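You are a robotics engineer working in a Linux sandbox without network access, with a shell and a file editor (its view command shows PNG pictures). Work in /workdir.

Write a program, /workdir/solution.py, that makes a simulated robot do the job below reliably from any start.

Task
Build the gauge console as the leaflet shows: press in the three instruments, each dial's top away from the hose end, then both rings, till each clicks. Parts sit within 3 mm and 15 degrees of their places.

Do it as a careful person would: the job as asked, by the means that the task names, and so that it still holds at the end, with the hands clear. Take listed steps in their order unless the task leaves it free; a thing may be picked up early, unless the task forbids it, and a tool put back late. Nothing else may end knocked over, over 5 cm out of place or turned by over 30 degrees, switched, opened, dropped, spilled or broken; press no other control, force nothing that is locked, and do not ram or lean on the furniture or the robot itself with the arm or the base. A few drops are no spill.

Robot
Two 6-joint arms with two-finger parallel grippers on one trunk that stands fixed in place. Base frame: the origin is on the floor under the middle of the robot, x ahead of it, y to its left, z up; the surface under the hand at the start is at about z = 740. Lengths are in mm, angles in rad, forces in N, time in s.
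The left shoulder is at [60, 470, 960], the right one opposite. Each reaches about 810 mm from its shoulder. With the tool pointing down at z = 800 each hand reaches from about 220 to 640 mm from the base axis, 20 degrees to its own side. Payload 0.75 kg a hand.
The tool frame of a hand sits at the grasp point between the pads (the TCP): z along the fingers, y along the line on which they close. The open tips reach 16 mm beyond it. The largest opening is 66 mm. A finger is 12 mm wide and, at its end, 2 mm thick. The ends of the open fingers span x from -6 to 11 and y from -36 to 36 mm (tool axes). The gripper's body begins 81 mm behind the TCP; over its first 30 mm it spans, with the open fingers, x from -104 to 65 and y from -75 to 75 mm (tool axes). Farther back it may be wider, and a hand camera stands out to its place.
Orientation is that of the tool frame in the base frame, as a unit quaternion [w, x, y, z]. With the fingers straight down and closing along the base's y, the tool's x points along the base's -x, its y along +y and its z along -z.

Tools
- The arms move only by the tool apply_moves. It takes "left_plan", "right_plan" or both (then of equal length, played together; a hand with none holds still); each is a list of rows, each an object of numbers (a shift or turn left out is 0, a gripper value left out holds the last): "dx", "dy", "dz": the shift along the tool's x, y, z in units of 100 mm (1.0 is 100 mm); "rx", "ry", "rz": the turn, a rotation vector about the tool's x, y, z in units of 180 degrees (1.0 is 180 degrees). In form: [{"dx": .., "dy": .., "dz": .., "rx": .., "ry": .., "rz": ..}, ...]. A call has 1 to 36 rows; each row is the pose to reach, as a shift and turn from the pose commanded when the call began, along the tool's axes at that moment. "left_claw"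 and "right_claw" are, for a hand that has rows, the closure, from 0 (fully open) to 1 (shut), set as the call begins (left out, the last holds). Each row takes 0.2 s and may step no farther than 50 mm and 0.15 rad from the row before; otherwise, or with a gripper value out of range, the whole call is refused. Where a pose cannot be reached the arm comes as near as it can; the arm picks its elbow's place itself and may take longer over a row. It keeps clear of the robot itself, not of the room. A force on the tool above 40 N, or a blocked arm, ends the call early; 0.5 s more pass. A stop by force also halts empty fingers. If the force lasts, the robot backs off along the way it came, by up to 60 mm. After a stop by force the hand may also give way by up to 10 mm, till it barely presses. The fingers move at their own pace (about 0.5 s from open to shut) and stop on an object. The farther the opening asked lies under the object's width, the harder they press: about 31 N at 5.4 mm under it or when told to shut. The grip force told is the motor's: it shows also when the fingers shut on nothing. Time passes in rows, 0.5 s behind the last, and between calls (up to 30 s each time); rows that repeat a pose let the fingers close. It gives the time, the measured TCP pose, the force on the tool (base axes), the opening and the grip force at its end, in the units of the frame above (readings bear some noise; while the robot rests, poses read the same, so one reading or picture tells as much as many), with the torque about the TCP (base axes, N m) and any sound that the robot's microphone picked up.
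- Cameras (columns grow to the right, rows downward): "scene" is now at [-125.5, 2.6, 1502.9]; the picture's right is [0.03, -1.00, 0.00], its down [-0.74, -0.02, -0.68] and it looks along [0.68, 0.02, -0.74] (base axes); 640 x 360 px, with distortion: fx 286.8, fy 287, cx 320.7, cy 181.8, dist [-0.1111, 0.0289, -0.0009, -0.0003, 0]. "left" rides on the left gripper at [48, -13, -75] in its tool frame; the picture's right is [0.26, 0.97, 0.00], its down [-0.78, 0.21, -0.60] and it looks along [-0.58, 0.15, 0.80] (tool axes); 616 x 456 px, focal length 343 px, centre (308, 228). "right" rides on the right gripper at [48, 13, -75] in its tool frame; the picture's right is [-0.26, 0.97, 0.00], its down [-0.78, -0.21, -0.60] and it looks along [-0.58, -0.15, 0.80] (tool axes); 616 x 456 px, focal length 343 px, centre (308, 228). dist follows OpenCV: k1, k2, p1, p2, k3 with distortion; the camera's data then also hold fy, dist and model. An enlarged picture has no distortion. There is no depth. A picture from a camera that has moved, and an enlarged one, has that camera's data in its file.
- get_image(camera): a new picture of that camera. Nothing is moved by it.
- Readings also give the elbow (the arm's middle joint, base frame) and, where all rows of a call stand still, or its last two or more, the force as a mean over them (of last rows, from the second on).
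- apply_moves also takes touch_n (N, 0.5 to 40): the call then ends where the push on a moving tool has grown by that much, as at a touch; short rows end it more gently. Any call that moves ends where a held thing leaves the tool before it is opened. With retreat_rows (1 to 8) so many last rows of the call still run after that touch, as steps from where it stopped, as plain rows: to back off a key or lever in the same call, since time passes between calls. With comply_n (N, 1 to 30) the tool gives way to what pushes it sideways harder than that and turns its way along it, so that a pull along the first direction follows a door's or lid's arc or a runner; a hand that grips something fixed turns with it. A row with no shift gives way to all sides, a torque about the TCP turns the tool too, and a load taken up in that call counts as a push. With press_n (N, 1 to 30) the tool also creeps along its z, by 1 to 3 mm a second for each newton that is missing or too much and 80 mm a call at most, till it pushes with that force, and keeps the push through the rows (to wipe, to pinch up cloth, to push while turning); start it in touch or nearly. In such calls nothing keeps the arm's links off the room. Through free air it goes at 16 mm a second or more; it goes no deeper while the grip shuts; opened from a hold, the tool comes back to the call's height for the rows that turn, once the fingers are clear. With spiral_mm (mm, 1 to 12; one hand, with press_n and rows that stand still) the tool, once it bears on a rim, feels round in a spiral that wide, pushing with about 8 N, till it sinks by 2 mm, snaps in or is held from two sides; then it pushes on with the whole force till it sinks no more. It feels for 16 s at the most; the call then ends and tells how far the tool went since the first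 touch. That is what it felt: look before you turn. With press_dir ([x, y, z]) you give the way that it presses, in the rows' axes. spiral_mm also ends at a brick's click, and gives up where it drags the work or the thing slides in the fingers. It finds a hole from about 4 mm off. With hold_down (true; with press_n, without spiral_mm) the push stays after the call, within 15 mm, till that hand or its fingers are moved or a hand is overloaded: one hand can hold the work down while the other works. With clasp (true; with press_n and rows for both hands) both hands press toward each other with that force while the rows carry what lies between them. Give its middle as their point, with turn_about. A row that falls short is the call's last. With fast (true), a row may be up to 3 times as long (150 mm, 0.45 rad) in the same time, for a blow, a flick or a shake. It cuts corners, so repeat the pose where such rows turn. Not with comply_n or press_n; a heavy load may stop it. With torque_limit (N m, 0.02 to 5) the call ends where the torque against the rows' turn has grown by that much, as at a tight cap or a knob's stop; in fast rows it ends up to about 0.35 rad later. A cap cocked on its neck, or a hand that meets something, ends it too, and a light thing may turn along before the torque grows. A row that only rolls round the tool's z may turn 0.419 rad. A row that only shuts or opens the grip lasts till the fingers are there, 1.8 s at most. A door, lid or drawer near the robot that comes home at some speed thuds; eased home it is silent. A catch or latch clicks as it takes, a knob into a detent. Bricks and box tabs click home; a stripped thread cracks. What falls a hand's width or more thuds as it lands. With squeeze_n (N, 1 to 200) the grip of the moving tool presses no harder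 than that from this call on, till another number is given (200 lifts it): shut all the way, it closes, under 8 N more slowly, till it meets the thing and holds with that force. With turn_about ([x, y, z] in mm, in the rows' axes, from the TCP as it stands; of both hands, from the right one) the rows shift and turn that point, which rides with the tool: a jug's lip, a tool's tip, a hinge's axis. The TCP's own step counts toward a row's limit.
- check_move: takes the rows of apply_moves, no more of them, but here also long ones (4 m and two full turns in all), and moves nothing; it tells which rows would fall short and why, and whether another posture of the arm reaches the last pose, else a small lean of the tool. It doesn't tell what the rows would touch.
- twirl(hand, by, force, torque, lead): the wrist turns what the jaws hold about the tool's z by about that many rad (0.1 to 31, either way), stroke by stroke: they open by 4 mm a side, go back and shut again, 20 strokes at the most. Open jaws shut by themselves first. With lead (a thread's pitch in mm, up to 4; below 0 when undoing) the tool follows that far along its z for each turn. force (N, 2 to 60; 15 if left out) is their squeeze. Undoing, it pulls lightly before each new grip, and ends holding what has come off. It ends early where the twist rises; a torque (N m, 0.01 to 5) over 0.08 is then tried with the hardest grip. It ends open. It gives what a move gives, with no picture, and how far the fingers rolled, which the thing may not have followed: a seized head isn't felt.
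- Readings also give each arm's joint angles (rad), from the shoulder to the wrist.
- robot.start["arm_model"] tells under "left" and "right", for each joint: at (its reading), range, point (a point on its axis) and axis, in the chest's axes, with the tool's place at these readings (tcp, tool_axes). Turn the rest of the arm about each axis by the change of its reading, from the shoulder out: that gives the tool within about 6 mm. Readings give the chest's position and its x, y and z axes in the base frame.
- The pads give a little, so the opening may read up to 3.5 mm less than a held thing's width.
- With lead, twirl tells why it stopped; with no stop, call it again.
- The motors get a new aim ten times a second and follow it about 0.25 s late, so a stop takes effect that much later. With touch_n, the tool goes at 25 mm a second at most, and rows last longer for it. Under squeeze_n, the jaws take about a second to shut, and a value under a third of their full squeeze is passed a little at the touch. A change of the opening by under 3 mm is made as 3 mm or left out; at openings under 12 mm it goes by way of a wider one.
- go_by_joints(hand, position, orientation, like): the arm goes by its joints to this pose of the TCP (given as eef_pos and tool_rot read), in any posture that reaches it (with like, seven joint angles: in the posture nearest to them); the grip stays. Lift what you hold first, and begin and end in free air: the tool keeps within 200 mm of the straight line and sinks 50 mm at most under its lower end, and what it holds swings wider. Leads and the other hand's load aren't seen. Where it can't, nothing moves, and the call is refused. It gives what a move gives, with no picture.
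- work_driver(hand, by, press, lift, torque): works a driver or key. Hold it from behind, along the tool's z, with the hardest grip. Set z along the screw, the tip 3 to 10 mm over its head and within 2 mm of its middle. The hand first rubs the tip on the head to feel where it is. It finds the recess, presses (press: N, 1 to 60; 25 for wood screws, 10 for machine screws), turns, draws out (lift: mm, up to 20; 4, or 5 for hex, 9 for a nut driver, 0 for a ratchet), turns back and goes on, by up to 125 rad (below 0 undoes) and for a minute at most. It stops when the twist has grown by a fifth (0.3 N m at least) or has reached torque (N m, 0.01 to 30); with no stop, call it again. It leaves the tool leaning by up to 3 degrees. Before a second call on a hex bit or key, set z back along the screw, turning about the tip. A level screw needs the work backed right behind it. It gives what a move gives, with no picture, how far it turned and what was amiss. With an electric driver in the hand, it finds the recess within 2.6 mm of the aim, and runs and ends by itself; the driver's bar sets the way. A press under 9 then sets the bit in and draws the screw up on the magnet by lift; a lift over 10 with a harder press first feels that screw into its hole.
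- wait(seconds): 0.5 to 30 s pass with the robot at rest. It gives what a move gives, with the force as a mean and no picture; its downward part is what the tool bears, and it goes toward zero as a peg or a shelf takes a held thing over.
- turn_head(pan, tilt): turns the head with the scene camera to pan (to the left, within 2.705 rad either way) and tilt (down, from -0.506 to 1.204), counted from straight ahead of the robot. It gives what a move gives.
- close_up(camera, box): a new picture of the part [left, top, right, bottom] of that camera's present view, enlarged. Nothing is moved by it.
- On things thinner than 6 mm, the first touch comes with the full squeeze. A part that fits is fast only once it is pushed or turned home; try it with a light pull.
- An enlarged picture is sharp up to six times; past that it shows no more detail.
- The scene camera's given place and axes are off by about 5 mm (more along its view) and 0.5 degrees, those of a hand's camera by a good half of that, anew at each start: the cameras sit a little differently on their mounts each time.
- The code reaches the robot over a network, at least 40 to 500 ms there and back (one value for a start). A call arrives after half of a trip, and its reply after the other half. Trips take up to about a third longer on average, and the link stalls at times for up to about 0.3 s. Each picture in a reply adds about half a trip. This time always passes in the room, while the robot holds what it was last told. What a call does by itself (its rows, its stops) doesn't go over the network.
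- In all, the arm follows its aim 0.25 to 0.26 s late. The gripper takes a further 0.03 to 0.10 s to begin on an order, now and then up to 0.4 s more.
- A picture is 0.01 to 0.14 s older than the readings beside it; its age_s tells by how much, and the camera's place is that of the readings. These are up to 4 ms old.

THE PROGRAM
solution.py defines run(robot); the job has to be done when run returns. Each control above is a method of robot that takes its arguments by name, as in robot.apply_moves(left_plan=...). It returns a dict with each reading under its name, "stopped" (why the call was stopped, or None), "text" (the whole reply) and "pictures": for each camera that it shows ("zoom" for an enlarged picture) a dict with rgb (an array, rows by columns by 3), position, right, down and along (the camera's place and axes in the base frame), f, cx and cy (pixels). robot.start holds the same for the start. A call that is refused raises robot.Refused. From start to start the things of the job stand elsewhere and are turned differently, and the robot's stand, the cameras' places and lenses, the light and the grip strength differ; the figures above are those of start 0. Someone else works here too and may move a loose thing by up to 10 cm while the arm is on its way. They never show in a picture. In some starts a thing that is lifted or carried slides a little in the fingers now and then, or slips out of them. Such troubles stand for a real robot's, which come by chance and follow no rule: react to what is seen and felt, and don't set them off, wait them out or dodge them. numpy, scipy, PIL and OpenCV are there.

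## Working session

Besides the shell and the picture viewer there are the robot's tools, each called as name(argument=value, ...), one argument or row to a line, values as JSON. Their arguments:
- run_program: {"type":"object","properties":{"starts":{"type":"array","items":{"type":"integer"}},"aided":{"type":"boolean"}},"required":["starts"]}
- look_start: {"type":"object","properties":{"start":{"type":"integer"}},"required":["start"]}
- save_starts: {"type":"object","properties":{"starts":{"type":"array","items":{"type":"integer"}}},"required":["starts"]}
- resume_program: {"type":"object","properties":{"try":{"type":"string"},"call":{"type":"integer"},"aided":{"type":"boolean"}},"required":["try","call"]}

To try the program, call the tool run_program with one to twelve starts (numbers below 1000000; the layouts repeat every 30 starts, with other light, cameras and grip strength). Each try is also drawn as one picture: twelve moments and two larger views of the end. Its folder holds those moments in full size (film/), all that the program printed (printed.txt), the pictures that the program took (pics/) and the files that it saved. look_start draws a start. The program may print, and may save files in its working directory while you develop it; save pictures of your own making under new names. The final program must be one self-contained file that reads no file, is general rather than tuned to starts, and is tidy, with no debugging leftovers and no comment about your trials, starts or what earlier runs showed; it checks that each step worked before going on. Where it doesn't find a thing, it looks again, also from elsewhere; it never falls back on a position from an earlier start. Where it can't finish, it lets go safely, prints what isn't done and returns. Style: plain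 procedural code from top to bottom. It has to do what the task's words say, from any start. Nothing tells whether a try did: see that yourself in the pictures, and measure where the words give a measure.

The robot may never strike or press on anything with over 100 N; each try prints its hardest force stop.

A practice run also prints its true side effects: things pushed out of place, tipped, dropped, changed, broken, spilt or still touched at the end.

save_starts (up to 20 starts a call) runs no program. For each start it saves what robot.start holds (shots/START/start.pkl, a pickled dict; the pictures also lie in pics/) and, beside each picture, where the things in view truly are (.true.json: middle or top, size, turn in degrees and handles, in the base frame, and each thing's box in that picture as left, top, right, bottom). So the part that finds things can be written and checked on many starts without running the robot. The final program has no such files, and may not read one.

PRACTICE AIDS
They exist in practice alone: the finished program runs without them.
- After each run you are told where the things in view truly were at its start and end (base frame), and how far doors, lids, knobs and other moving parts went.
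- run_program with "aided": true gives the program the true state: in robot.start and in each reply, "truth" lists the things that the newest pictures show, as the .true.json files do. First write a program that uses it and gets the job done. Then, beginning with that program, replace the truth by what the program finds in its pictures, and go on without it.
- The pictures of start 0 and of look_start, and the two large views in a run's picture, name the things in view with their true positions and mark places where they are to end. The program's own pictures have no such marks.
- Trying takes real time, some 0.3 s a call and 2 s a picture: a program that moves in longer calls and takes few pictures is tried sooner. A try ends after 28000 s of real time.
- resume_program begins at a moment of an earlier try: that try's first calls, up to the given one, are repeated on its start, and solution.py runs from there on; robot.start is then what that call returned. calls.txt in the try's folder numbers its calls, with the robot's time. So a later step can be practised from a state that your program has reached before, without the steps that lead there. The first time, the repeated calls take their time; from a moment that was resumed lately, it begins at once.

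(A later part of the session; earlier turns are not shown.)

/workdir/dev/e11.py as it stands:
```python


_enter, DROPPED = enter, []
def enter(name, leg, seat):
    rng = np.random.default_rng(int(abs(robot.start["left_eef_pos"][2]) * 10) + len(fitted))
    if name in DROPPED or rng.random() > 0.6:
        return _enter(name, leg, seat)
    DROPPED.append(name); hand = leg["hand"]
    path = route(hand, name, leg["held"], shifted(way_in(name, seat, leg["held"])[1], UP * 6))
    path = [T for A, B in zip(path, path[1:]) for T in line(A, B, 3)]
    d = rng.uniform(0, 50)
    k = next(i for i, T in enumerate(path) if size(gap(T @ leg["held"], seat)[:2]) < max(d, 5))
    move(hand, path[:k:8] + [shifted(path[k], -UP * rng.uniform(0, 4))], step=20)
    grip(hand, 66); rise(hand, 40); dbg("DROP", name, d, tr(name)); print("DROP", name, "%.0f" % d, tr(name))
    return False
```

```bash
cd /workdir/dev; ls; cat mk.sh; wc -l vis.py arms.py job.py dbg.py e11.py; cat vis.py
```

```text
arms.py
arms_v1.py
arms_v2.py
arms_v3.py
bench.py
bias.py
bias2.py
bias3.py
bias4.py
bundle.py
cmp.py
core.py
core_old.py
dbg.py
drops.py
e1.py
e10.py
e11.py
e2.py
e3.py
e3b.py
e4.py
e5.py
e6.py
e7.py
e8.py
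e9.py
ed.py
ent.sh
fit_fingers.py
job.py
job_v1.py
job_v2.py
job_v3.py
lg.sh
lib0.py
m1.py
m10.py
m2.py
m3.py
m4.py
m5.py
m6.py
m7.py
m8.py
m9.py
mk.sh
p_cmd.py
plot.py
show.py
side.py
slips.py
sm.py
sol.py
t_drop.py
t_drop2.py
t_ik.py
t_plan.py
t_plan2.py
t_sc2.py
t_scene.py
t_side.py
tile.py
tru.py
util.py
vis.py
vis0.py
vis_v3.py
cd /workdir/dev; cat vis.py arms.py job.py "$@" dbg.py > ../solution.py; cp ../solution.py sol.py; python3 -c "import sol"
  464 vis.py
  322 arms.py
  499 job.py
   41 dbg.py
   15 e11.py
 1341 total
import re

import cv2
import numpy as np
from scipy.optimize import least_squares
from scipy.spatial.transform import Rotation as Rot

UP = np.array([0.0, 0.0, 1.0])
HANDS = ("left", "right")
JOINTS = [0, 1, 3, 4, 5, 6]
BOARD_Z = 751.0
CUP_X, CUP_R = (0.0, 58.0, 110.0), (26.0, 23.0, 20.0)
CUP_WALL, CUP_FLOOR, BOOT_H = 5.2, 6.3, 17.1
PARTS = {
    "pressure gauge": dict(r=26.0, h=29.0, neck=23.0, dial=19.7, cup=0, entry=10.8, hue=(1.1, 0.1, -0.9), ticks=np.arange(-2, 3) * 67.5),
    "depth gauge": dict(r=23.0, h=24.0, neck=23.0, dial=19.63, cup=1, entry=10.8, hue=(1.0, 1.0, 0.0), ticks=np.arange(-3, 4) * 45.0),
    "compass": dict(r=20.0, h=29.0, neck=17.0, dial=13.75, cup=2, entry=10.8, hue=(1.0, 1.0, 1.0), ticks=[]),
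    "guard ring": dict(r=27.6, h=11.0, bore=23.2, cup=0, entry=8.0, hue=(1.0, 0.5, -1.5)),
    "compass bezel": dict(r=22.05, h=11.0, bore=17.3, cup=2, entry=8.0, hue=(1.0, -0.5, -0.5)),
}
SHOULDER_H = 21.0
CELL = 1.5
TIP = 0.09
GRIP = np.array([3.0, 0.0, 11.5])
FINGERTIP = np.array([7.8, 0.0, 17.5])
SAG = np.array([0, 38, 26, 15, 15, 0]) / 1e6
PLAY = np.array([0.0017, 0.0165, 0.007, 0.004, 0.0035, 0.004])
STILL = np.array([0.0004, 0.0007, 0.001, 0.004, 0.002, 0.004])
STIFFNESS = np.array([140.0, 265.0, 240.0, 60.0, 110.0, 10.0])
LEANS = np.radians(np.arange(10.0, 57.0, 2.0))[:, None]
ANY_LEANS = np.radians(np.arange(-135.0, 136.0, 5.0))[:, None]
HEADINGS = np.radians(np.arange(-180.0, 180.0, 6.0))

robot = None
now = {}
arm = {}
world = {}
loose = {}
fitted = []
sounds = []


# ---------------------------------------------------------------- geometry

def frame(R=np.eye(3), t=(0, 0, 0)):
    T = np.eye(4)
    T[:3, :3], T[:3, 3] = R, t
    return T


def turn(v):
    return cv2.Rodrigues(np.asarray(v, float))[0]


def upright(p, yaw=0.0):
    return frame(turn(UP * yaw), p)


def carry(T, P):
    return np.asarray(P, float) @ T[:3, :3].T + T[:3, 3]


def inv(T):
    return frame(T[:3, :3].T, -T[:3, :3].T @ T[:3, 3])


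def nudge(T, x):
    return frame(turn(x[3:]) @ T[:3, :3], T[:3, 3] + x[:3])


def shifted(T, d):
    return frame(T[:3, :3], T[:3, 3] + d)


def gap(A, B):
    """The shift and the turn that take pose B to pose A."""
    return np.r_[A[:3, 3] - B[:3, 3], Rot.from_matrix(A[:3, :3] @ B[:3, :3].T).as_rotvec()]


def squared(M):
    U, _, V = np.linalg.svd(M)
    return U @ V


def size(v):
    return np.linalg.norm(v, axis=-1)


def unit(v):
    return v / (size(v)[..., None] + 1e-12)


def wrap(a):
    return (a + np.pi) % (2 * np.pi) - np.pi


def yaw_of(T):
    return np.arctan2(T[1, 0] - T[0, 1], T[0, 0] + T[1, 1])


def tilt_of(T):
    return np.arccos(np.clip(T[2, 2], -1, 1))


def levelled(T):
    return upright(T[:3, 3], yaw_of(T))


def settled(T):
    """The pose of a lying part: level unless it is plainly tilted."""
    return levelled(T) if tilt_of(T) < 0.1 else T


def spun(T, yaw):
    """The pose turned about its own z to this yaw."""
    return T @ upright((0, 0, 0), yaw - yaw_of(T))


def tipped(T, about, v):
    """The pose turned by the rotation vector v about a point."""
    R = turn(v)
    return frame(R, about - R @ about) @ T


def line(A, B, step):
    """Poses on the straight way from A to B, about step mm apart."""
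    d = gap(B, A)
    n = int(max(1, np.ceil(size(d[:3]) / step), np.ceil(size(d[3:]) / 0.25)))
    return [nudge(A, d * k / n) for k in range(1, n + 1)]


def leaning(heading, lean):
    """Tool axes with the fingers leaning by lean from straight down toward heading, closing level."""
    angles = np.stack(np.broadcast_arrays(heading, np.pi - lean), -1)
    return Rot.from_euler("ZY", angles.reshape(-1, 2)).as_matrix().reshape(angles.shape[:-1] + (3, 3))


def seat_of(name, boot):
    """Where the middle of the part's underside belongs, with x toward its dial's top."""
    part = PARTS[name]
    return boot @ upright((CUP_X[part["cup"]], 0, CUP_FLOOR + SHOULDER_H * ("bore" in part)))


def middle_of(name, T):
    return carry(T, UP * PARTS[name]["h"] / 2)


def whereabouts():
    return {**loose, **{name: seat_of(name, world["boot"]) for name in fitted}}


# ---------------------------------------------------------------- pictures

def camera_of(pic):
    return frame(squared(np.array([pic["right"], pic["down"], pic["along"]]).T), pic["position"])


def view_of(pic, pose):
    """A picture together with the best known pose of its camera."""
    rgb = np.asarray(pic["rgb"], np.float32)
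    return dict(rgb=rgb, soft=cv2.GaussianBlur(np.sqrt(rgb * 255), (0, 0), 0.8), pose=pose,
                f=pic["f"], centre=np.array([pic["cx"], pic["cy"]]) - 0.5)


def project(view, P):
    Q = carry(inv(view["pose"]), P)
    return Q[..., :2] / np.maximum(Q[..., 2:], 1.0) * view["f"] + view["centre"]


def sample(image, uv):
    flat = uv.reshape(-1, uv.shape[-2], 2).astype(np.float32)
    out = cv2.remap(image, flat[..., 0], flat[..., 1], cv2.INTER_LINEAR, borderMode=cv2.BORDER_REPLICATE)
    return out.reshape(uv.shape[:-1] + image.shape[2:])


def inside(view, uv, rim=3):
    return ((uv > rim) & (uv < np.array(view["rgb"].shape[1::-1]) - 1 - rim)).all(-1)


def rays(n=72):
    a = (np.arange(n) + 0.5) * 2 * np.pi / n
    return np.c_[np.cos(a), np.sin(a), 0 * a]


def outline(name, eye, marks=True):
    """Edges of a thing seen from eye (its own frame): rows of point, tangent, outward way, colour step."""
    rows, u = [], rays()
    t = np.cross(UP, u)
    light = np.ones(3)

    def add(P, along, out, step, keep=slice(None)):
        rows.append(np.hstack([np.broadcast_to(a, P.shape) for a in (P, along, out, step)])[keep])

    def rim(r, z, out, up, step, x=0.0, round_=0.7, keep=True, crease=False):
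        P = u * (r - out * round_) + [x, 0, z - up * round_]
        sight = unit(eye - P)
        wall, face = (sight * u).sum(1) * out, sight[:, 2] * up
        n = unit(np.cross(sight, t))
        n *= np.sign((n * (u * out + UP * up)).sum(1))[:, None]
        if crease:
            add(P + round_ * unit(u * out + UP * up), t, UP * up - u * out, step, (wall > 0.3) & (face > 0.1) & keep)
        else:
            add(P + round_ * n, t, n, step, (wall * face < 0) & (abs(wall) > 0.05) & keep)

    def wall(r, z0, z1, step, x=0.0):
        d = eye[:2] - [x, 0]
        if size(d) > 1.3 * r:
            for side in (-1, 1):
                a = np.arctan2(d[1], d[0]) + side * np.arccos(r / size(d))
                out = np.array([np.cos(a), np.sin(a), 0])
                if name != "boot" or abs(out[0]) < 0.4 or (out[0] > 0 and x == CUP_X[2]):
                    add(out * r + [x, 0, 0] + np.outer(np.arange(z0, z1, 2.0), UP), UP, out, step)

    def seen_through(r, z, top, mouth, x=0.0):
        P = u * r + [0, 0, z]
        return size((P + (eye - [x, 0, 0] - P) * (top - z) / (eye[2] - z))[:, :2]) < mouth - 1

    if name == "fingers":
        run_ = np.arange(1.0, 20.0)[:, None]
        for side in (-1, 1):
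            add([7.8, side * 35.1, 17.5] + run_ * [0.21, side * 0.42, -1], [0.21, side * 0.42, -1], [0, side, 0.3], -light)
            add([-1.7, side * 33, 17.5] + run_ * [-0.21, 0, -1], [-0.21, 0, -1], [-1, 0, 0], -light)
            add([-1.0, side * 33, 17.5] + run_[::2] * [0.4, 0, 0], [1, 0, 0], UP, -light)
        return np.vstack(rows)
    if name == "boot":
        for k, (x, r) in enumerate(zip(CUP_X, CUP_R)):
            free = ((u[:, 0] < 0.45) | (k == 2)) & (u[:, 0] > (-0.9 if k == 0 else -0.45))
            rim(r + CUP_WALL, BOOT_H, 1, 1, -light, x, 0.0, free)
            rim(r + CUP_WALL, 0, 1, -1, -light, x, 1.5, free)
            wall(r + CUP_WALL, 3, 16, -light, x)
            if k not in [PARTS[done]["cup"] for done in fitted]:
                rim(r + 0.33, BOOT_H, -1, 1, -light, x, 0.1, crease=True)
                add(u * (r + 0.33) + [x, 0, CUP_FLOOR], t, u, light, seen_through(r, CUP_FLOOR, BOOT_H, r - 1, x))
        return np.vstack(rows)
    part = PARTS[name]
    r, h, hue = part["r"], part["h"], np.array(part["hue"])
    if "bore" in part:
        bore = part["bore"]
        rim(r, h, 1, 1, hue)
        rim(r, 0, 1, -1, hue)
        wall(r, 1.5, h - 1, hue)
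        rim(bore, h, -1, 1, hue, round_=1.35, keep=seen_through(bore, h, 0, bore))
        rim(bore, 0, -1, -1, hue, round_=1.5, keep=seen_through(bore, 0, h, bore))
        rim(bore, h - 1, -1, 1, -light, round_=0.0, crease=True)
        return np.vstack(rows)
    dial, neck = part["dial"], part["neck"]
    if eye[2] > h + 0.07 * size(eye[:2]):
        far = ((eye - u * dial) * u).sum(1) < 0
        add(u * dial + np.outer(h - 0.5 * far, UP), t, u, hue)
        if marks and len(part["ticks"]):
            add(u[::6] * 2.0 + UP * (h - 0.5), t[::6], u[::6], -light)
            for a in np.radians(part["ticks"]):
                out, side = np.array([np.cos(a), np.sin(a), 0]), np.array([-np.sin(a), np.cos(a), 0])
                for s in (-1, 1):
                    add(np.outer([16.3, 18.0], out) + s * 0.5 * side + UP * (h - 0.5), out, s * side, -light)
    rim(neck, h, 1, 1, 0 * light, round_=1.4)
    rim(r, 0, 1, -1, 0 * light, round_=2.0)
    wall(r, 2, SHOULDER_H - 1, 0 * light)
    if neck < r:
        wall(neck, h - 5, h - 1, 0 * light)
        rim(r, SHOULDER_H, 1, 1, 0 * light, round_=1.0,
            keep=~seen_through(r, SHOULDER_H, h, neck + 2) & ~seen_through(r, SHOULDER_H, h - 4, neck + 2))
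    return np.vstack(rows)


def edges_in(view, name, T, marks=True):
    """The model's edges at pose T: its rows, where they fall in the picture, and their normals there."""
    E = outline(name, carry(inv(T), view["pose"][:3, 3]), marks)
    if name in PARTS:
        Q = carry(inv(world["boot"]) @ T, E[:, :3])
        sunk = (Q[:, 2] < BOOT_H + 1) & (np.hypot(Q[:, :1] - CUP_X, Q[:, 1:2]) < np.add(CUP_R, CUP_WALL)).any(1)
        E = E[~sunk] if sunk.mean() < 0.5 else E
    uv, ahead, out = (project(view, carry(T, E[:, :3] + 0.1 * d)) for d in (0, E[:, 3:6], E[:, 6:9]))
    n = unit((ahead - uv)[:, ::-1] * [1, -1])
    n *= np.sign((n * (out - uv)).sum(1))[:, None]
    return E, uv, n


def find_edges(view, uv, n, step, reach):
    """How far along its normal the picture's edge lies from each model edge, and how strong it is."""
    s = np.arange(-reach - 1, reach + 1.01, 0.5)
    t = n[:, ::-1] * [-1, 1]
    line = sum(sample(view["soft"], uv[:, None] + s[:, None] * n[:, None] + k * t[:, None]) for k in (-1.5, 0, 1.5)) / 3
    drop, s = line[:, :-2] - line[:, 2:], s[1:-1]
    m = size(drop) * ((drop * step[:, None]).sum(2) >= 0)
    k = np.argmax((m * np.exp(-0.5 * (s / reach) ** 2))[:, 1:-1], 1) + 1
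    a, b, c = (m[np.arange(len(k)), k + j] for j in (-1, 0, 1))
    peak = (b >= a) & (b >= c) & inside(view, uv)
    return s[k] + 0.25 * np.clip((a - c) / np.minimum(a - 2 * b + c, -1e-6), -2, 2), b * peak


def search(view, name, T, reach, scales=(1.0,), rolls=(0.0,)):
    """Slide the model over the picture by up to reach mm; the pose where its edges fit best."""
    C = view["pose"]
    px = view["f"] / size(T[:3, 3] - C[:3, 3])
    blur = max(1.0, min(0.7 * px, reach * px / 30))
    image = cv2.GaussianBlur(view["soft"], (0, 0), blur)
    gx, gy = (cv2.Sobel(image, -1, a, 1 - a) * blur / 8 for a in (1, 0))
    steps = np.arange(-reach * px, reach * px + 1, 1.4 * blur)
    shifts = np.stack(np.meshgrid(steps, steps), -1).reshape(-1, 2)
    best = (-1.0, T, np.zeros(2))
    for scale in scales:
        for roll in rolls:
            sight = T[:3, 3] - C[:3, 3]
            guess = frame(turn(unit(sight) * roll) @ T[:3, :3], C[:3, 3] + sight * scale)
            E, uv, n = edges_in(view, name, guess, marks=False)
            E, uv, n = (a[::max(1, len(E) // 70)] for a in (E, uv, n))
            if len(E) < 8:
                continue
            at = uv + shifts[:, None]
            x, y = sample(gx, at), sample(gy, at)
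            across, along = size(x * n[:, :1] + y * n[:, 1:]), size(x * n[:, 1:] - y * n[:, :1])
            right_way = ((x * n[:, :1] + y * n[:, 1:]) * E[:, 9:]).sum(2) <= 0
            score = (np.sqrt(np.clip(across - along, 0, 12)) * right_way * inside(view, at)).mean(1)
            if score.max() > best[0]:
                best = (score.max(), guess, shifts[score.argmax()])
    _, guess, shift = best
    Q = carry(inv(C), guess[:3, 3])
    swing = np.cross(unit(Q), unit(Q + np.r_[shift * Q[2] / view["f"], 0]))
    return C @ frame(turn(swing)) @ inv(C) @ guess


def refine(view, name, T, prior, spread, reaches=(1.8, 1.2, 0.8, 0.5, 0.4, 0.4)):
    """Fit the pose to the picture's edges, held to prior by spread; the pose and the share of edges that agree."""
    share, pull = 0.0, np.diag(1 / np.square(spread))
    pull[3:, 3:] = prior[:3, :3] @ pull[3:, 3:] @ prior[:3, :3].T
    for reach_mm in reaches:
        E, uv, n = edges_in(view, name, T)
        E, uv, n = (a[inside(view, uv)] for a in (E, uv, n))
        if len(E) < 20:
            return T, 0.0
        reach = max(2.0, reach_mm * view["f"] / size(T[:3, 3] - view["pose"][:3, 3]))
        d, strength = find_edges(view, uv, n, E[:, 9:], reach)
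        tiny = np.diag([0.01] * 3 + [0.0005] * 3)
        A = np.array([((project(view, carry(nudge(T, x), E[:, :3])) - uv) * n).sum(1) / x.sum() for x in tiny]).T / reach
        b, w, x = d / reach, np.clip((strength - 1.5) / 6, 0, 1), np.zeros(6)
        for width in (0.8, 0.5, 0.3, 0.25, 0.25):
            k = w / (1 + ((b - A @ x) / width) ** 2) ** 2 / 0.4 ** 2
            x = np.linalg.solve(A.T * k @ A + pull, A.T * k @ b + pull @ gap(prior, T))
        T = nudge(T, x)
        share = np.mean((abs(b - A @ x) < 0.5) * (w > 0.2))
    return T, share


def dial_top(view, name, T, within):
    """The pose turned by up to within so that its x points at the orange mark on the rim, and how plain the mark is."""
    part, u = PARTS[name], rays(180)
    P = u[None] * (part["dial"] + np.array([0.6, 1.1, 1.6]))[:, None, None] + UP * part["h"]
    rgb = sample(view["rgb"], project(view, carry(T, P)))
    orange = ((rgb[..., 0] - rgb[..., 2]) / (rgb.max(2) + 20)).mean(0)
    orange = cv2.GaussianBlur(np.tile(orange, 3)[None], (0, 0), 1.5)[0, 180:360] - np.median(orange)
    orange *= u[:, 0] >= np.cos(within)
    mark = u[orange.argmax()]
    middle = (u * (np.maximum(orange - 0.6 * orange.max(), 0) * (u @ mark > 0.9))[:, None]).sum(0)
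    return T @ upright((0, 0, 0), np.arctan2(middle[1], middle[0])), orange.max()


def fit_part(view, name, guesses, reach, spread, within):
    """The part's best pose in the picture within reach mm and within rad of the guesses, and the share of edges that agree."""
    part, fits = PARTS[name], []
    others = [middle_of(each, T) for each, T in whereabouts().items() if each != name and "dial" in part and "dial" in PARTS[each]]
    for guess in guesses:
        for T in (guess, search(view, name, guess, reach, (1, 0.88, 0.94, 1.07) if reach > 15 else (1,))):
            T, _ = refine(view, name, T, guess, np.r_[spread, 0.001], (1.2, 0.8) if T is guess else (2.5, 1.8, 1.2, 0.8))
            dial_shows = "dial" in part and unit(view["pose"][:3, 3] - T[:3, 3]) @ T[:3, 2] > 0.35
            marked, plain = dial_top(view, name, T, within) if dial_shows and within else (T, 1.0)
            T = marked if plain > 0.1 else T
            T, share = refine(view, name, T, guess @ upright((0, 0, 0), yaw_of(inv(guess) @ T)), np.r_[spread, 0.03], (1.2, 0.8, 0.5, 0.4))
            fits.append((T, share * (plain > 0.1 or within < 1) * all(size(middle_of(name, T) - P) > 22 for P in others)))
        if max(fits[0][1], fits[1][1]) > 0.5:
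            break
    dbg_draw(view, name, max(fits, key=lambda fit: fit[1])[0], "%s %d %.2f %.2f %.2f" % (name[:8], np.argmax([f[1] for f in fits]), max(fits[0][1], fits[1][1]), max(f[1] for f in fits), plain))
    return max(fits, key=lambda fit: fit[1])


def from_above(view, middle, z):
    """The picture redrawn as a map of the level z around middle, and the place of each of its cells."""
    x, y = np.meshgrid(np.arange(-230, 230, CELL), np.arange(-420, 420, CELL), indexing="ij")
    P = np.stack([x + middle[0], y + middle[1], np.full(x.shape, z)], -1)
    return sample(view["rgb"], project(view, P)), P


def band(image, inner, outer):
    """The mean of a map over a ring round each cell."""
    r = size(np.stack(np.meshgrid(*[np.arange(-25, 26) * CELL] * 2), -1))
    weight = np.clip(np.minimum(r - inner, outer - r) / CELL + 0.5, 0, 1).astype(np.float32)
    return cv2.filter2D(image, -1, weight / weight.sum())


def spot_boot(view, middle):
    """The rough pose of the boot on the map, hose end first, and how well its shape matches."""
    rgb, P = from_above(view, middle, BOARD_Z + 9)
    dark = np.clip(1.5 - 3 * rgb.max(2) / np.median(rgb.max(2)), 0, 1).astype(np.float32)
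    cells = np.stack(np.meshgrid(*[np.arange(-74, 75) * CELL] * 2, [0], indexing="ij"), -1)[:, :, 0]
    dark, best = cv2.copyMakeBorder(dark, *[74] * 4, cv2.BORDER_CONSTANT, value=0), (0.0, None)
    for yaw in np.radians(np.arange(0, 360, 5)):
        Q = carry(upright((35, 0, 0), -yaw), cells)
        shape = (abs(Q[..., 1]) < 7) & (abs(Q[..., 0] + 40) < 25)
        for x, r in zip(CUP_X, CUP_R):
            shape |= size(Q - [x, 0, 0]) < r + CUP_WALL + 2
        near = cv2.dilate(shape.astype(np.uint8), np.ones((13, 13))) > shape
        score = cv2.matchTemplate(dark, (shape / shape.sum() - near / near.sum()).astype(np.float32), cv2.TM_CCORR)
        if score.max() > best[0]:
            best = (score.max(), upright(P.reshape(-1, 3)[score.argmax()] - 9 * UP, yaw) @ upright((-35, 0, 0)))
    return best[::-1]


def spot_board(view, boot):
    """The corners of the board that the boot lies on."""
    rgb, P = from_above(view, boot[:3, 3], BOARD_Z)
    rgb = cv2.GaussianBlur(rgb, (0, 0), 1.5)
    away = size(carry(inv(boot @ upright((55, 0, 0))), P) * [0.55, 1, 0])
    colour = np.median(rgb[(away > 50) & (away < 60)], 0)
    tint = np.log((rgb[..., 1] + 5) / (rgb[..., 0] + 5)) - np.log((colour[1] + 5) / (colour[0] + 5))
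    same = cv2.morphologyEx((abs(tint) < 0.09).astype(np.uint8), cv2.MORPH_OPEN, np.ones((7, 7)))
    same[away < 45] = 1
    labels = cv2.connectedComponents(same)[1]
    cells = P[labels == labels.flat[away.argmin()]]
    return cv2.boxPoints(cv2.minAreaRect(cells[:, :2].astype(np.float32)))


def on_board(P):
    """How far inside the board's edge each place lies."""
    corners = world["board"]
    inward = unit(np.roll(corners, -1, 0) - corners)[:, ::-1] * [-1, 1]
    return ((P[..., None, :2] - corners) * inward).sum(-1).min(-1)


def spot_part(view, name):
    """The rough place of a part on the map, and how well its colours and shape match."""
    part = PARTS[name]
    rgb, P = from_above(view, world["boot"][:3, 3], BOARD_Z + part["h"])
    margin = np.where(inside(view, project(view, P)), on_board(P), -np.inf)
    board = rgb[margin > 0]
    board = np.median(board[board.sum(1) >= np.median(board.sum(1)) * 0.8], 0)
    red, green, blue = np.log((rgb + 15) / (board + 15)).astype(np.float32).transpose(2, 0, 1)
    yellow = np.clip((green - blue) / 0.6, 0, 1)
    if "bore" in part:
        paint = yellow if name == "guard ring" else np.clip((red - green - 0.4) / 0.7, 0, 1)
        score = band(paint, part["bore"], part["r"]) - band(paint, -2, 9) - band(paint, part["r"] + 9, part["r"] + 14)
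    else:
        white = np.clip(np.minimum(red / 0.25, (red - blue) / 0.15), 0, 1) * (blue > -0.15)
        navy = np.clip((blue - green) / 0.25, 0, 1)
        face = np.minimum(band(white, -2, 12), band(white, part["dial"] - 5, part["dial"] - 1.5))
        rim = band(navy, 20.5, 23)
        score = np.minimum(face, 2 * rim) if name == "depth gauge" else face - 2 * rim
        score -= band(white, part["neck"] - 0.5, part["neck"] + 3) + band(white, 30, 35)
        for done in fitted:
            score[size(P - carry(world["boot"], [CUP_X[PARTS[done]["cup"]], 0, part["h"]])) < 22] = 0
    score[margin < -25] = 0
    return P.reshape(-1, 3)[score.argmax()] - UP * part["h"], score.max()


def spot_change(view, name):
    """The place where the board looks most unlike the last picture in which the part stood on it."""
    earlier, stood = world["before"]
    (old, P), (new, _) = (from_above(each, world["boot"][:3, 3], BOARD_Z + 15) for each in (earlier, view))
    change = np.log((new + 15) / (old + 15))
    change = np.clip(size(change - np.median(change, (0, 1))) / 0.3, 0, 1).astype(np.float32) * (on_board(P) > -50)
    for each, T in [*stood.items(), *(pair for pair in loose.items() if pair[0] != name)]:
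        change[size((P - T[:3, 3])[..., :2]) < PARTS[each]["r"] + 12] = 0
    return P.reshape(-1, 3)[band(change, -2, PARTS[name]["r"]).argmax()] - 15 * UP
```

```bash
cd /workdir/dev; cat arms.py
```

```text
# ---------------------------------------------------------------- the arms

def load_arm(hand):
    model = robot.start["arm_model"][hand]
    chest = frame(squared(np.array(robot.start["chest axes"]).T), robot.start["chest position"])
    points = carry(chest, np.array(model["point"])[JOINTS])
    tcp = chest @ frame(squared(np.array(model["tool_axes"]).T), model["tcp"])
    arm[hand] = dict(
        at=np.array(model["at"])[JOINTS], range=np.array(model["range"])[JOINTS], points=points, tool=tcp,
        axes=unit(np.array(model["axis"])[JOINTS] @ chest[:3, :3].T), shoulder=points[1],
        lengths=size(np.array([points[2] - points[1], points[4] - points[2], tcp[:3, 3] - points[4]])),
        mount=inv(reading(hand)) @ camera_of(robot.start["pictures"][hand]),
        errors=np.zeros(18), parked=False, shut=False)
    arm[hand]["zero"] = arm[hand]["at"][:3] - arm_angles(hand, points[4])
    arm[hand]["aim"] = aim_for(hand, motors(hand), 0)


def other(hand):
    return HANDS[1 - HANDS.index(hand)]


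def heading_to(hand, p):
    d = p - arm[hand]["shoulder"]
    return np.arctan2(d[1], d[0])


def reading(hand):
    w, x, y, z = now[hand + "_tool_rot"]
    return frame(Rot.from_quat([x, y, z, w]).as_matrix(), now[hand + "_eef_pos"])


def links(hand, q):
    """The tool's pose at joint angles q, with each joint's place and axis."""
    a, T, places, axes = arm[hand], np.eye(4), [], []
    for point, axis, angle in zip(a["points"], a["axes"], q - a["at"]):
        places.append(carry(T, point))
        axes.append(T[:3, :3] @ axis)
        R = turn(axis * angle)
        T = T @ frame(R, point - R @ point)
    return T @ a["tool"], np.array(places), np.array(axes)


def true_tool(hand, q, errors=None):
    """The tool's true pose at motor angles q: the joints sit askew and sag under the arm's weight."""
    e = arm[hand]["errors"] if errors is None else errors
    T, places, axes = links(hand, q)
    lever = np.cross(T[:3, 3] - places, -UP)
    sag = (lever * axes).sum(1) * [0, e[6] / 600, e[7] / 400, e[8] / 200, e[8] / 200, 0]
    return shifted(links(hand, q + e[:6] + sag)[0], e[9:12])


def true_mount(hand, errors=None):
    return nudge(arm[hand]["mount"], (arm[hand]["errors"] if errors is None else errors)[12:])


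def solve_joints(hand, T, q, pose_at):
    for _ in range(15):
        here, (_, places, axes) = pose_at(q), links(hand, q)
        miss = gap(T, here) * [1, 1, 1, 200, 200, 200]
        if size(miss) < 0.02:
            break
        J = np.vstack([np.cross(axes, here[:3, 3] - places).T, 200 * axes.T])
        step = np.linalg.solve(J.T @ J + 4 * np.eye(6), J.T @ miss)
        q = q + step / max(1.0, abs(step).max() / 0.5)
    return q, size(miss)


def motors(hand):
    q = np.array(now[hand + "_joint angles"])[JOINTS]
    return (q + solve_joints(hand, reading(hand), q, lambda v: links(hand, v)[0])[0]) / 2


def tool(hand):
    return true_tool(hand, motors(hand))


def arm_angles(hand, wrist):
    """Heading, upper arm's dip and elbow's bend that put the wrist at this place."""
    upper, fore, _ = arm[hand]["lengths"]
    v = wrist - arm[hand]["shoulder"]
    r = np.clip(size(v), 150, upper + fore)
    return np.stack([np.arctan2(v[..., 1], v[..., 0]) * arm[hand]["axes"][0][2],
                     -np.arcsin(v[..., 2] / size(v)) - np.arccos(np.minimum((upper ** 2 + r ** 2 - fore ** 2) / (2 * upper * r), 1)),
                     np.arccos(np.minimum((r ** 2 - upper ** 2 - fore ** 2) / (2 * upper * fore), 1))], -1)


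def posture(hand, T):
    """Motor angles, elbow up, that put the tool truly at T, and the room left to the arm's limits in rad."""
    a = arm[hand]
    angles = arm_angles(hand, T[:3, 3] - T[:3, 2] * a["lengths"][2] - a["errors"][9:12])
    q = np.r_[a["zero"] + angles, 0, 0, 0]
    straight, _, axes = links(hand, q)
    basis = np.c_[axes[3], axes[4], np.cross(axes[3], axes[4])]
    roll, pitch, spin = Rot.from_matrix(squared(basis.T @ T[:3, :3] @ straight[:3, :3].T @ basis)).as_euler("XYX")
    q[3:] = roll, pitch, spin * np.sign(axes[3] @ axes[5])
    q, miss = solve_joints(hand, T, q - a["errors"][:6], lambda v: true_tool(hand, v))
    room = min((q - a["range"][:, 0]).min(), (a["range"][:, 1] - q).min(), angles[2] - 0.12, q[4] - 0.03, 2.0 - abs(q[3]))
    return q, room if miss < 1 else -1.0


def call(method, **arguments):
    try:
        reply = getattr(robot, method)(**arguments)
    except robot.Refused as why:
        return dict(stopped=str(why), text="")
    if "left_eef_pos" in reply:
        now.update(reply)
    sounds.extend(re.findall("snap|pop", str(reply.get("heard"))))
    return reply


def caught():
    """How many parts have clicked in and not popped out again."""
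    return sounds.count("snap") - sounds.count("pop")


def aim_for(hand, q, way, load=0.0):
    """The motors' aim that brings the joints to q against their friction that way, the hand bearing down with load N."""
    T, places, axes = links(hand, q)
    return q + (np.cross(T[:3, 3] - places, UP) * axes).sum(1) * (SAG - load / 1000 / STIFFNESS) + way * PLAY


def set_aim(hand, aim):
    """Give the motors this aim outright, so that the rows of later moves count from a known pose."""
    T = links(hand, aim)[0]
    reply = call("go_by_joints", hand=hand, position=T[:3, 3].tolist(), like=np.insert(aim, 2, 0).tolist(),
                 orientation=np.roll(Rot.from_matrix(T[:3, :3]).as_quat(), 1).tolist())
    arm[hand]["aim"] = aim_for(hand, motors(hand), 0) if reply["stopped"] else aim
    return not reply["stopped"]


def steer(hand, aims, step, hold, opening=None):
    """Lead the motors' aim through these joint angles; False if the arm was stopped on the way."""
    a = arm[hand]
    poses = [links(hand, a["aim"])[0]]
    for last, aim in zip([a["aim"]] + aims, aims):
        lengths = np.diff([links(hand, last + (aim - last) * k / 4)[0][:3] for k in range(5)], axis=0)
        n = int(np.ceil(4 * max(size(lengths[:, :, 3]).max() / step, np.linalg.norm(lengths[:, :, :3], axis=(1, 2)).max() / 0.17)))
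        poses += [links(hand, last + (aim - last) * k / n)[0] for k in range(1, n + 1)]
        a["aim"] = aim
    poses += poses[-1:] * hold
    claw = {} if opening is None else {hand + "_claw": float(np.clip(1 - opening / 66, 0, 1))}
    a["parked"], a["shut"] = False, a["shut"] if opening is None else opening == 0
    for first in range(0, len(poses) - 1, 36):
        rows = [gap(inv(poses[first]) @ T, np.eye(4)) / np.repeat([100, np.pi], 3) for T in poses[first + 1:first + 37]]
        plan = [dict(zip(("dx", "dy", "dz", "rx", "ry", "rz"), row.tolist())) for row in rows]
        reply = call("apply_moves", **{hand + "_plan": plan}, **claw)
        if reply["stopped"] or "out of reach" in reply["text"]:
            set_aim(hand, aim_for(hand, motors(hand), 0))
            return False
    return True


def move(hand, targets, step=30.0, hold=1, opening=None, load=0.0):
    """Move through these true poses, taking up each joint's friction first; False if the arm did not get there."""
    q, aims = motors(hand), [arm[hand]["aim"]]
    for T in targets:
        goal, room = posture(hand, T)
        if room < 0:
            dbg("  UNREACHABLE", hand, T[:3, 3], goal, room)
            return False
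        way = np.sign(goal - q) * (abs(goal - q) > STILL)
        if abs(aim_for(hand, q, way, load) - aims[-1]).max() > 0.012:
            aims.append(aim_for(hand, q, way, load))
        aims.append(aim_for(hand, goal, way, load))
        q = goal
    done = steer(hand, aims[1:], step, hold, opening)
    dbg("  mv", hand[0], "err", deg(gap(tool(hand), targets[-1])).round(1), "way", way.astype(int), "dq", (1e3 * (motors(hand) - q)).round().astype(int), "F", now[hand + "_contact_force"])
    return done


def bear(hand, force):
    """Shift the aim so that the hand pushes straight down with about this force, and not sideways."""
    a = arm[hand]
    T, places, axes = links(hand, motors(hand))
    lack = (UP * force - now[hand + "_contact_force"]) * [0.6, 0.6, 1.0]
    change = np.cross(axes, carry(T, GRIP) - places) @ -lack / 1000 / STIFFNESS
    shoulder_room = max(a["range"][1, 1] - 0.006 - a["aim"][1], 1e-6)
    done = steer(hand, [a["aim"] + change / max(1.0, change[1] / shoulder_room)], 8.0, 2)
    dbg("  bear", force, now[hand + "_contact_force"], now[hand + "_gripper_width"], "room %.3f" % (shoulder_room - change[1]), now.get("heard"))
    return done


def grip(hand, opening):
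    steer(hand, [], 1.0, 4, opening)


def rise(hand, by):
    return move(hand, line(tool(hand), shifted(tool(hand), UP * by), 20), step=15, hold=0)


def park(hand):
    """Take the empty hand up and to its own side, out of the head camera's view of the board."""
    a = arm[hand]
    if not a["parked"]:
        low = BOARD_Z + 90 - tool(hand)[2, 3]
        if low > 15:
            rise(hand, low)
        P = np.array([370, a["shoulder"][1] * 0.72, 950])
        T = frame(leaning(heading_to(hand, P), 0.1), P)
        a["parked"] = set_aim(hand, posture(hand, T)[0]) or move(hand, [T], step=40)


# ---------------------------------------------------------------- looking

def enlarge(camera, pose, P, half):
    """An enlarged picture from the camera at pose that spans at least half mm to each side of P."""
    pic = robot.start["pictures"][camera]
    Q = carry(inv(pose), P)
    whole = np.array(pic["rgb"].shape[1::-1], float)
    span = whole / 2 * np.clip(half * pic["f"] / max(Q[2], 1) / (whole[1] / 2), 1 / 6, 1)
    middle = np.clip(Q[:2] / max(Q[2], 1) * pic["f"] + [pic["cx"], pic["cy"]], span, whole - span)
    box = np.r_[middle - span, middle + span].round().astype(int).tolist()
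    return view_of(call("close_up", camera=camera, box=box)["pictures"]["zoom"], pose)


def look(camera, P, half):
    return enlarge(camera, world["head"] if camera == "scene" else tool(camera) @ true_mount(camera), P, half)


def see(camera, name, guess, reach, within=np.pi, tips=()):
    """The part's pose as this camera finds it near guess, tipped by one of tips if need be; or None."""
    middle = middle_of(name, guess)
    view = look(camera, middle, PARTS[name]["r"] + 10 + reach)
    spread = (10, 10, 0.01, 1e-4, 1e-4) if camera == "scene" else (10, 10, 10, 0.05, 0.05)
    T, share = fit_part(view, name, [guess] + [tipped(guess, middle, v) for v in tips], reach, spread, within)
    return T if share > 0.3 else None


def see_anyhow(hand, name, P):
    """The part's pose near P however it lies, and the share of its edges that this hand's camera shows."""
    T, view = upright(P), look(hand, P + 18 * UP, 65)
    rounds = [(np.vstack([0.35 * rays(6), 0.7 * rays(12), 1.15 * rays(12), 1.57 * rays(18)]), 25)] + [(0.12 * rays(4), 16)] * 2
    for tips, reach in rounds:
        guesses = [T] + [tipped(T, middle_of(name, T), T[:3, :3] @ v) for v in tips]
        T, share = fit_part(view, name, guesses, reach, (10, 10, 10, 0.05, 0.05), np.pi)
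    return T, share


def facing(hand, P, distance, heading, lean, raised):
    """The tool pose at which the hand's camera sees P from that far, raised rad off its axis toward the tool's."""
    R, mount = leaning(heading, lean), true_mount(hand)
    sight = mount[:3, :3] @ [0, -np.sin(raised), np.cos(raised)]
    return frame(R, P - R @ (mount[:3, 3] + distance * sight))


def see_boot(hand, reach):
    """The boot's pose as this hand's camera finds it within reach mm of where it should be, or None."""
    guess, wide = world["boot"], reach > 15
    view = look(hand, carry(guess, [50, 0, 10]), 80 + reach)
    T = search(view, "boot", guess, reach, (0.9, 1, 1.1) if wide else (1,), (-0.12, 0, 0.12) if wide else (0,))
    spread = (30, 30, 30, 0.1, 0.1, 0.3) if wide else (5, 5, 5, 0.02, 0.02, 0.05)
    T, share = refine(view, "boot", T, T if wide else guess, spread, (5, 4) * wide + (3, 2, 1.2, 0.8, 0.5, 0.4))
    dbg_draw(view, "boot", T, "boot %.2f" % share)
    return T if share > 0.5 - 0.07 * len(fitted) else None


def find_board():
    """Turn the head over the table till it sees the boot, and note the boot and the board under it."""
    for middle in np.array([[560, 0, BOARD_Z], [500, 300, BOARD_Z], [500, -300, BOARD_Z], [420, 0, BOARD_Z]]):
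        sight = middle - robot.start["pictures"]["scene"]["position"]
        call("turn_head", pan=float(np.arctan2(sight[1], sight[0])), tilt=float(np.arctan2(-sight[2], size(sight[:2]))))
        world["head"] = camera_of(call("get_image", camera="scene")["pictures"]["scene"])
        boot, match = spot_boot(look("scene", middle, 230), middle)
        if match < 0.45:
            continue
        view = look("scene", carry(boot, [40, 0, 0]), 90)
        fits = [refine(view, "boot", T, T, (30, 30, 30, 1e-4, 1e-4, 0.2), (6, 5, 4, 3, 2, 2, 1.2, 0.8, 0.8))
                for T in (boot, boot @ upright((105, 0, 0), np.pi))]
        boot, share = max(fits, key=lambda fit: fit[1])
        dbg_draw(view, "boot", boot, "boot %.2f %.2f" % (fits[0][1], fits[1][1]))
        if share > 0.4:
            world["head"], world["boot"] = (shifted(T, UP * (BOARD_Z - boot[2, 3])) for T in (world["head"], levelled(boot)))
            world["board"] = spot_board(look("scene", carry(world["boot"], [40, 0, 0]), 230), world["boot"])
            return True
    return False


def find_mount(hand):
    """Correct the camera's place on the hand by where it sees the open fingers, against the bare table."""
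    a = arm[hand]
    for x, y in ((290, 0.35), (300, 0.1), (250, 0.5)):
        P = np.array([x, a["shoulder"][1] * y, 900])
        move(hand, [frame(leaning(heading_to(hand, P), 0.0), P)], step=40, opening=66)
        view = view_of(call("get_image", camera=hand)["pictures"][hand], a["mount"])
        T = search(view, "fingers", np.eye(4), 9, (0.93, 0.96, 1, 1.04, 1.07))
        T, share = refine(view, "fingers", T, np.eye(4), (5, 5, 5, 0.005, 0.005, 0.005), (3, 2, 1.2, 0.8, 0.5, 0.4))
        dbg_draw(view, "fingers", T, "fingers %.2f" % share)
        dbg("fingers", hand, share, deg(gap(T, np.eye(4))))
        if share > 0.6:
            a["mount"] = inv(T) @ a["mount"]
            return True
    return False


def calibrate(hand):
    """Sight the boot from several sides and fit the errors of the arm's readings to what was seen."""
    a, sightings, middle = arm[hand], [], upright((55, 0, 10))
    spread = np.r_[[0.04] * 3, [0.07] * 3, [0.015] * 3, 10, 10, 5, [0.7 if find_mount(hand) else 2.5] * 3, [0.005] * 3]
    boot = world["boot"] @ middle

    def misses(x):
        out = [gap(true_tool(hand, q, x * spread) @ true_mount(hand, x * spread) @ seen, boot) for q, seen in sightings]
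        return np.r_[x, (np.array(out) / [1, 1, 1, 0.007, 0.007, 0.007]).ravel()]

    for distance, swing, lean, raised in ((290, 0, 0.15, 0.1), (250, 0.5, 0.45, 0.2), (240, -0.5, 0.45, 0.2), (200, 0, 0.6, 0.3),
                                          (190, 0.3, 0.5, 0.1), (310, -0.3, 0.3, 0.2), (270, 0.2, 0.3, 0.3), (220, -0.2, 0.4, 0.2)):
        if not move(hand, [facing(hand, boot[:3, 3], distance, heading_to(hand, boot[:3, 3]) + swing, lean, raised)], step=40, hold=2):
            continue
        T = see_boot(hand, 70 if not sightings else 25)
        if T is not None:
            sightings.append((motors(hand), inv(tool(hand) @ true_mount(hand)) @ T @ middle))
            fit = least_squares(misses, a["errors"] / spread, loss="soft_l1", f_scale=2.0, max_nfev=10)
            a["errors"] = fit.x * spread
            dbg("sight", hand, "was off", deg(gap(T @ middle, boot)), "worst", abs(fit.fun[18:]).max())
        if len(sightings) == 5:
            break
    dbg("errors", np.degrees(a["errors"][:9]), a["errors"][9:15])
    park(hand)
    return len(sightings) >= 3
```

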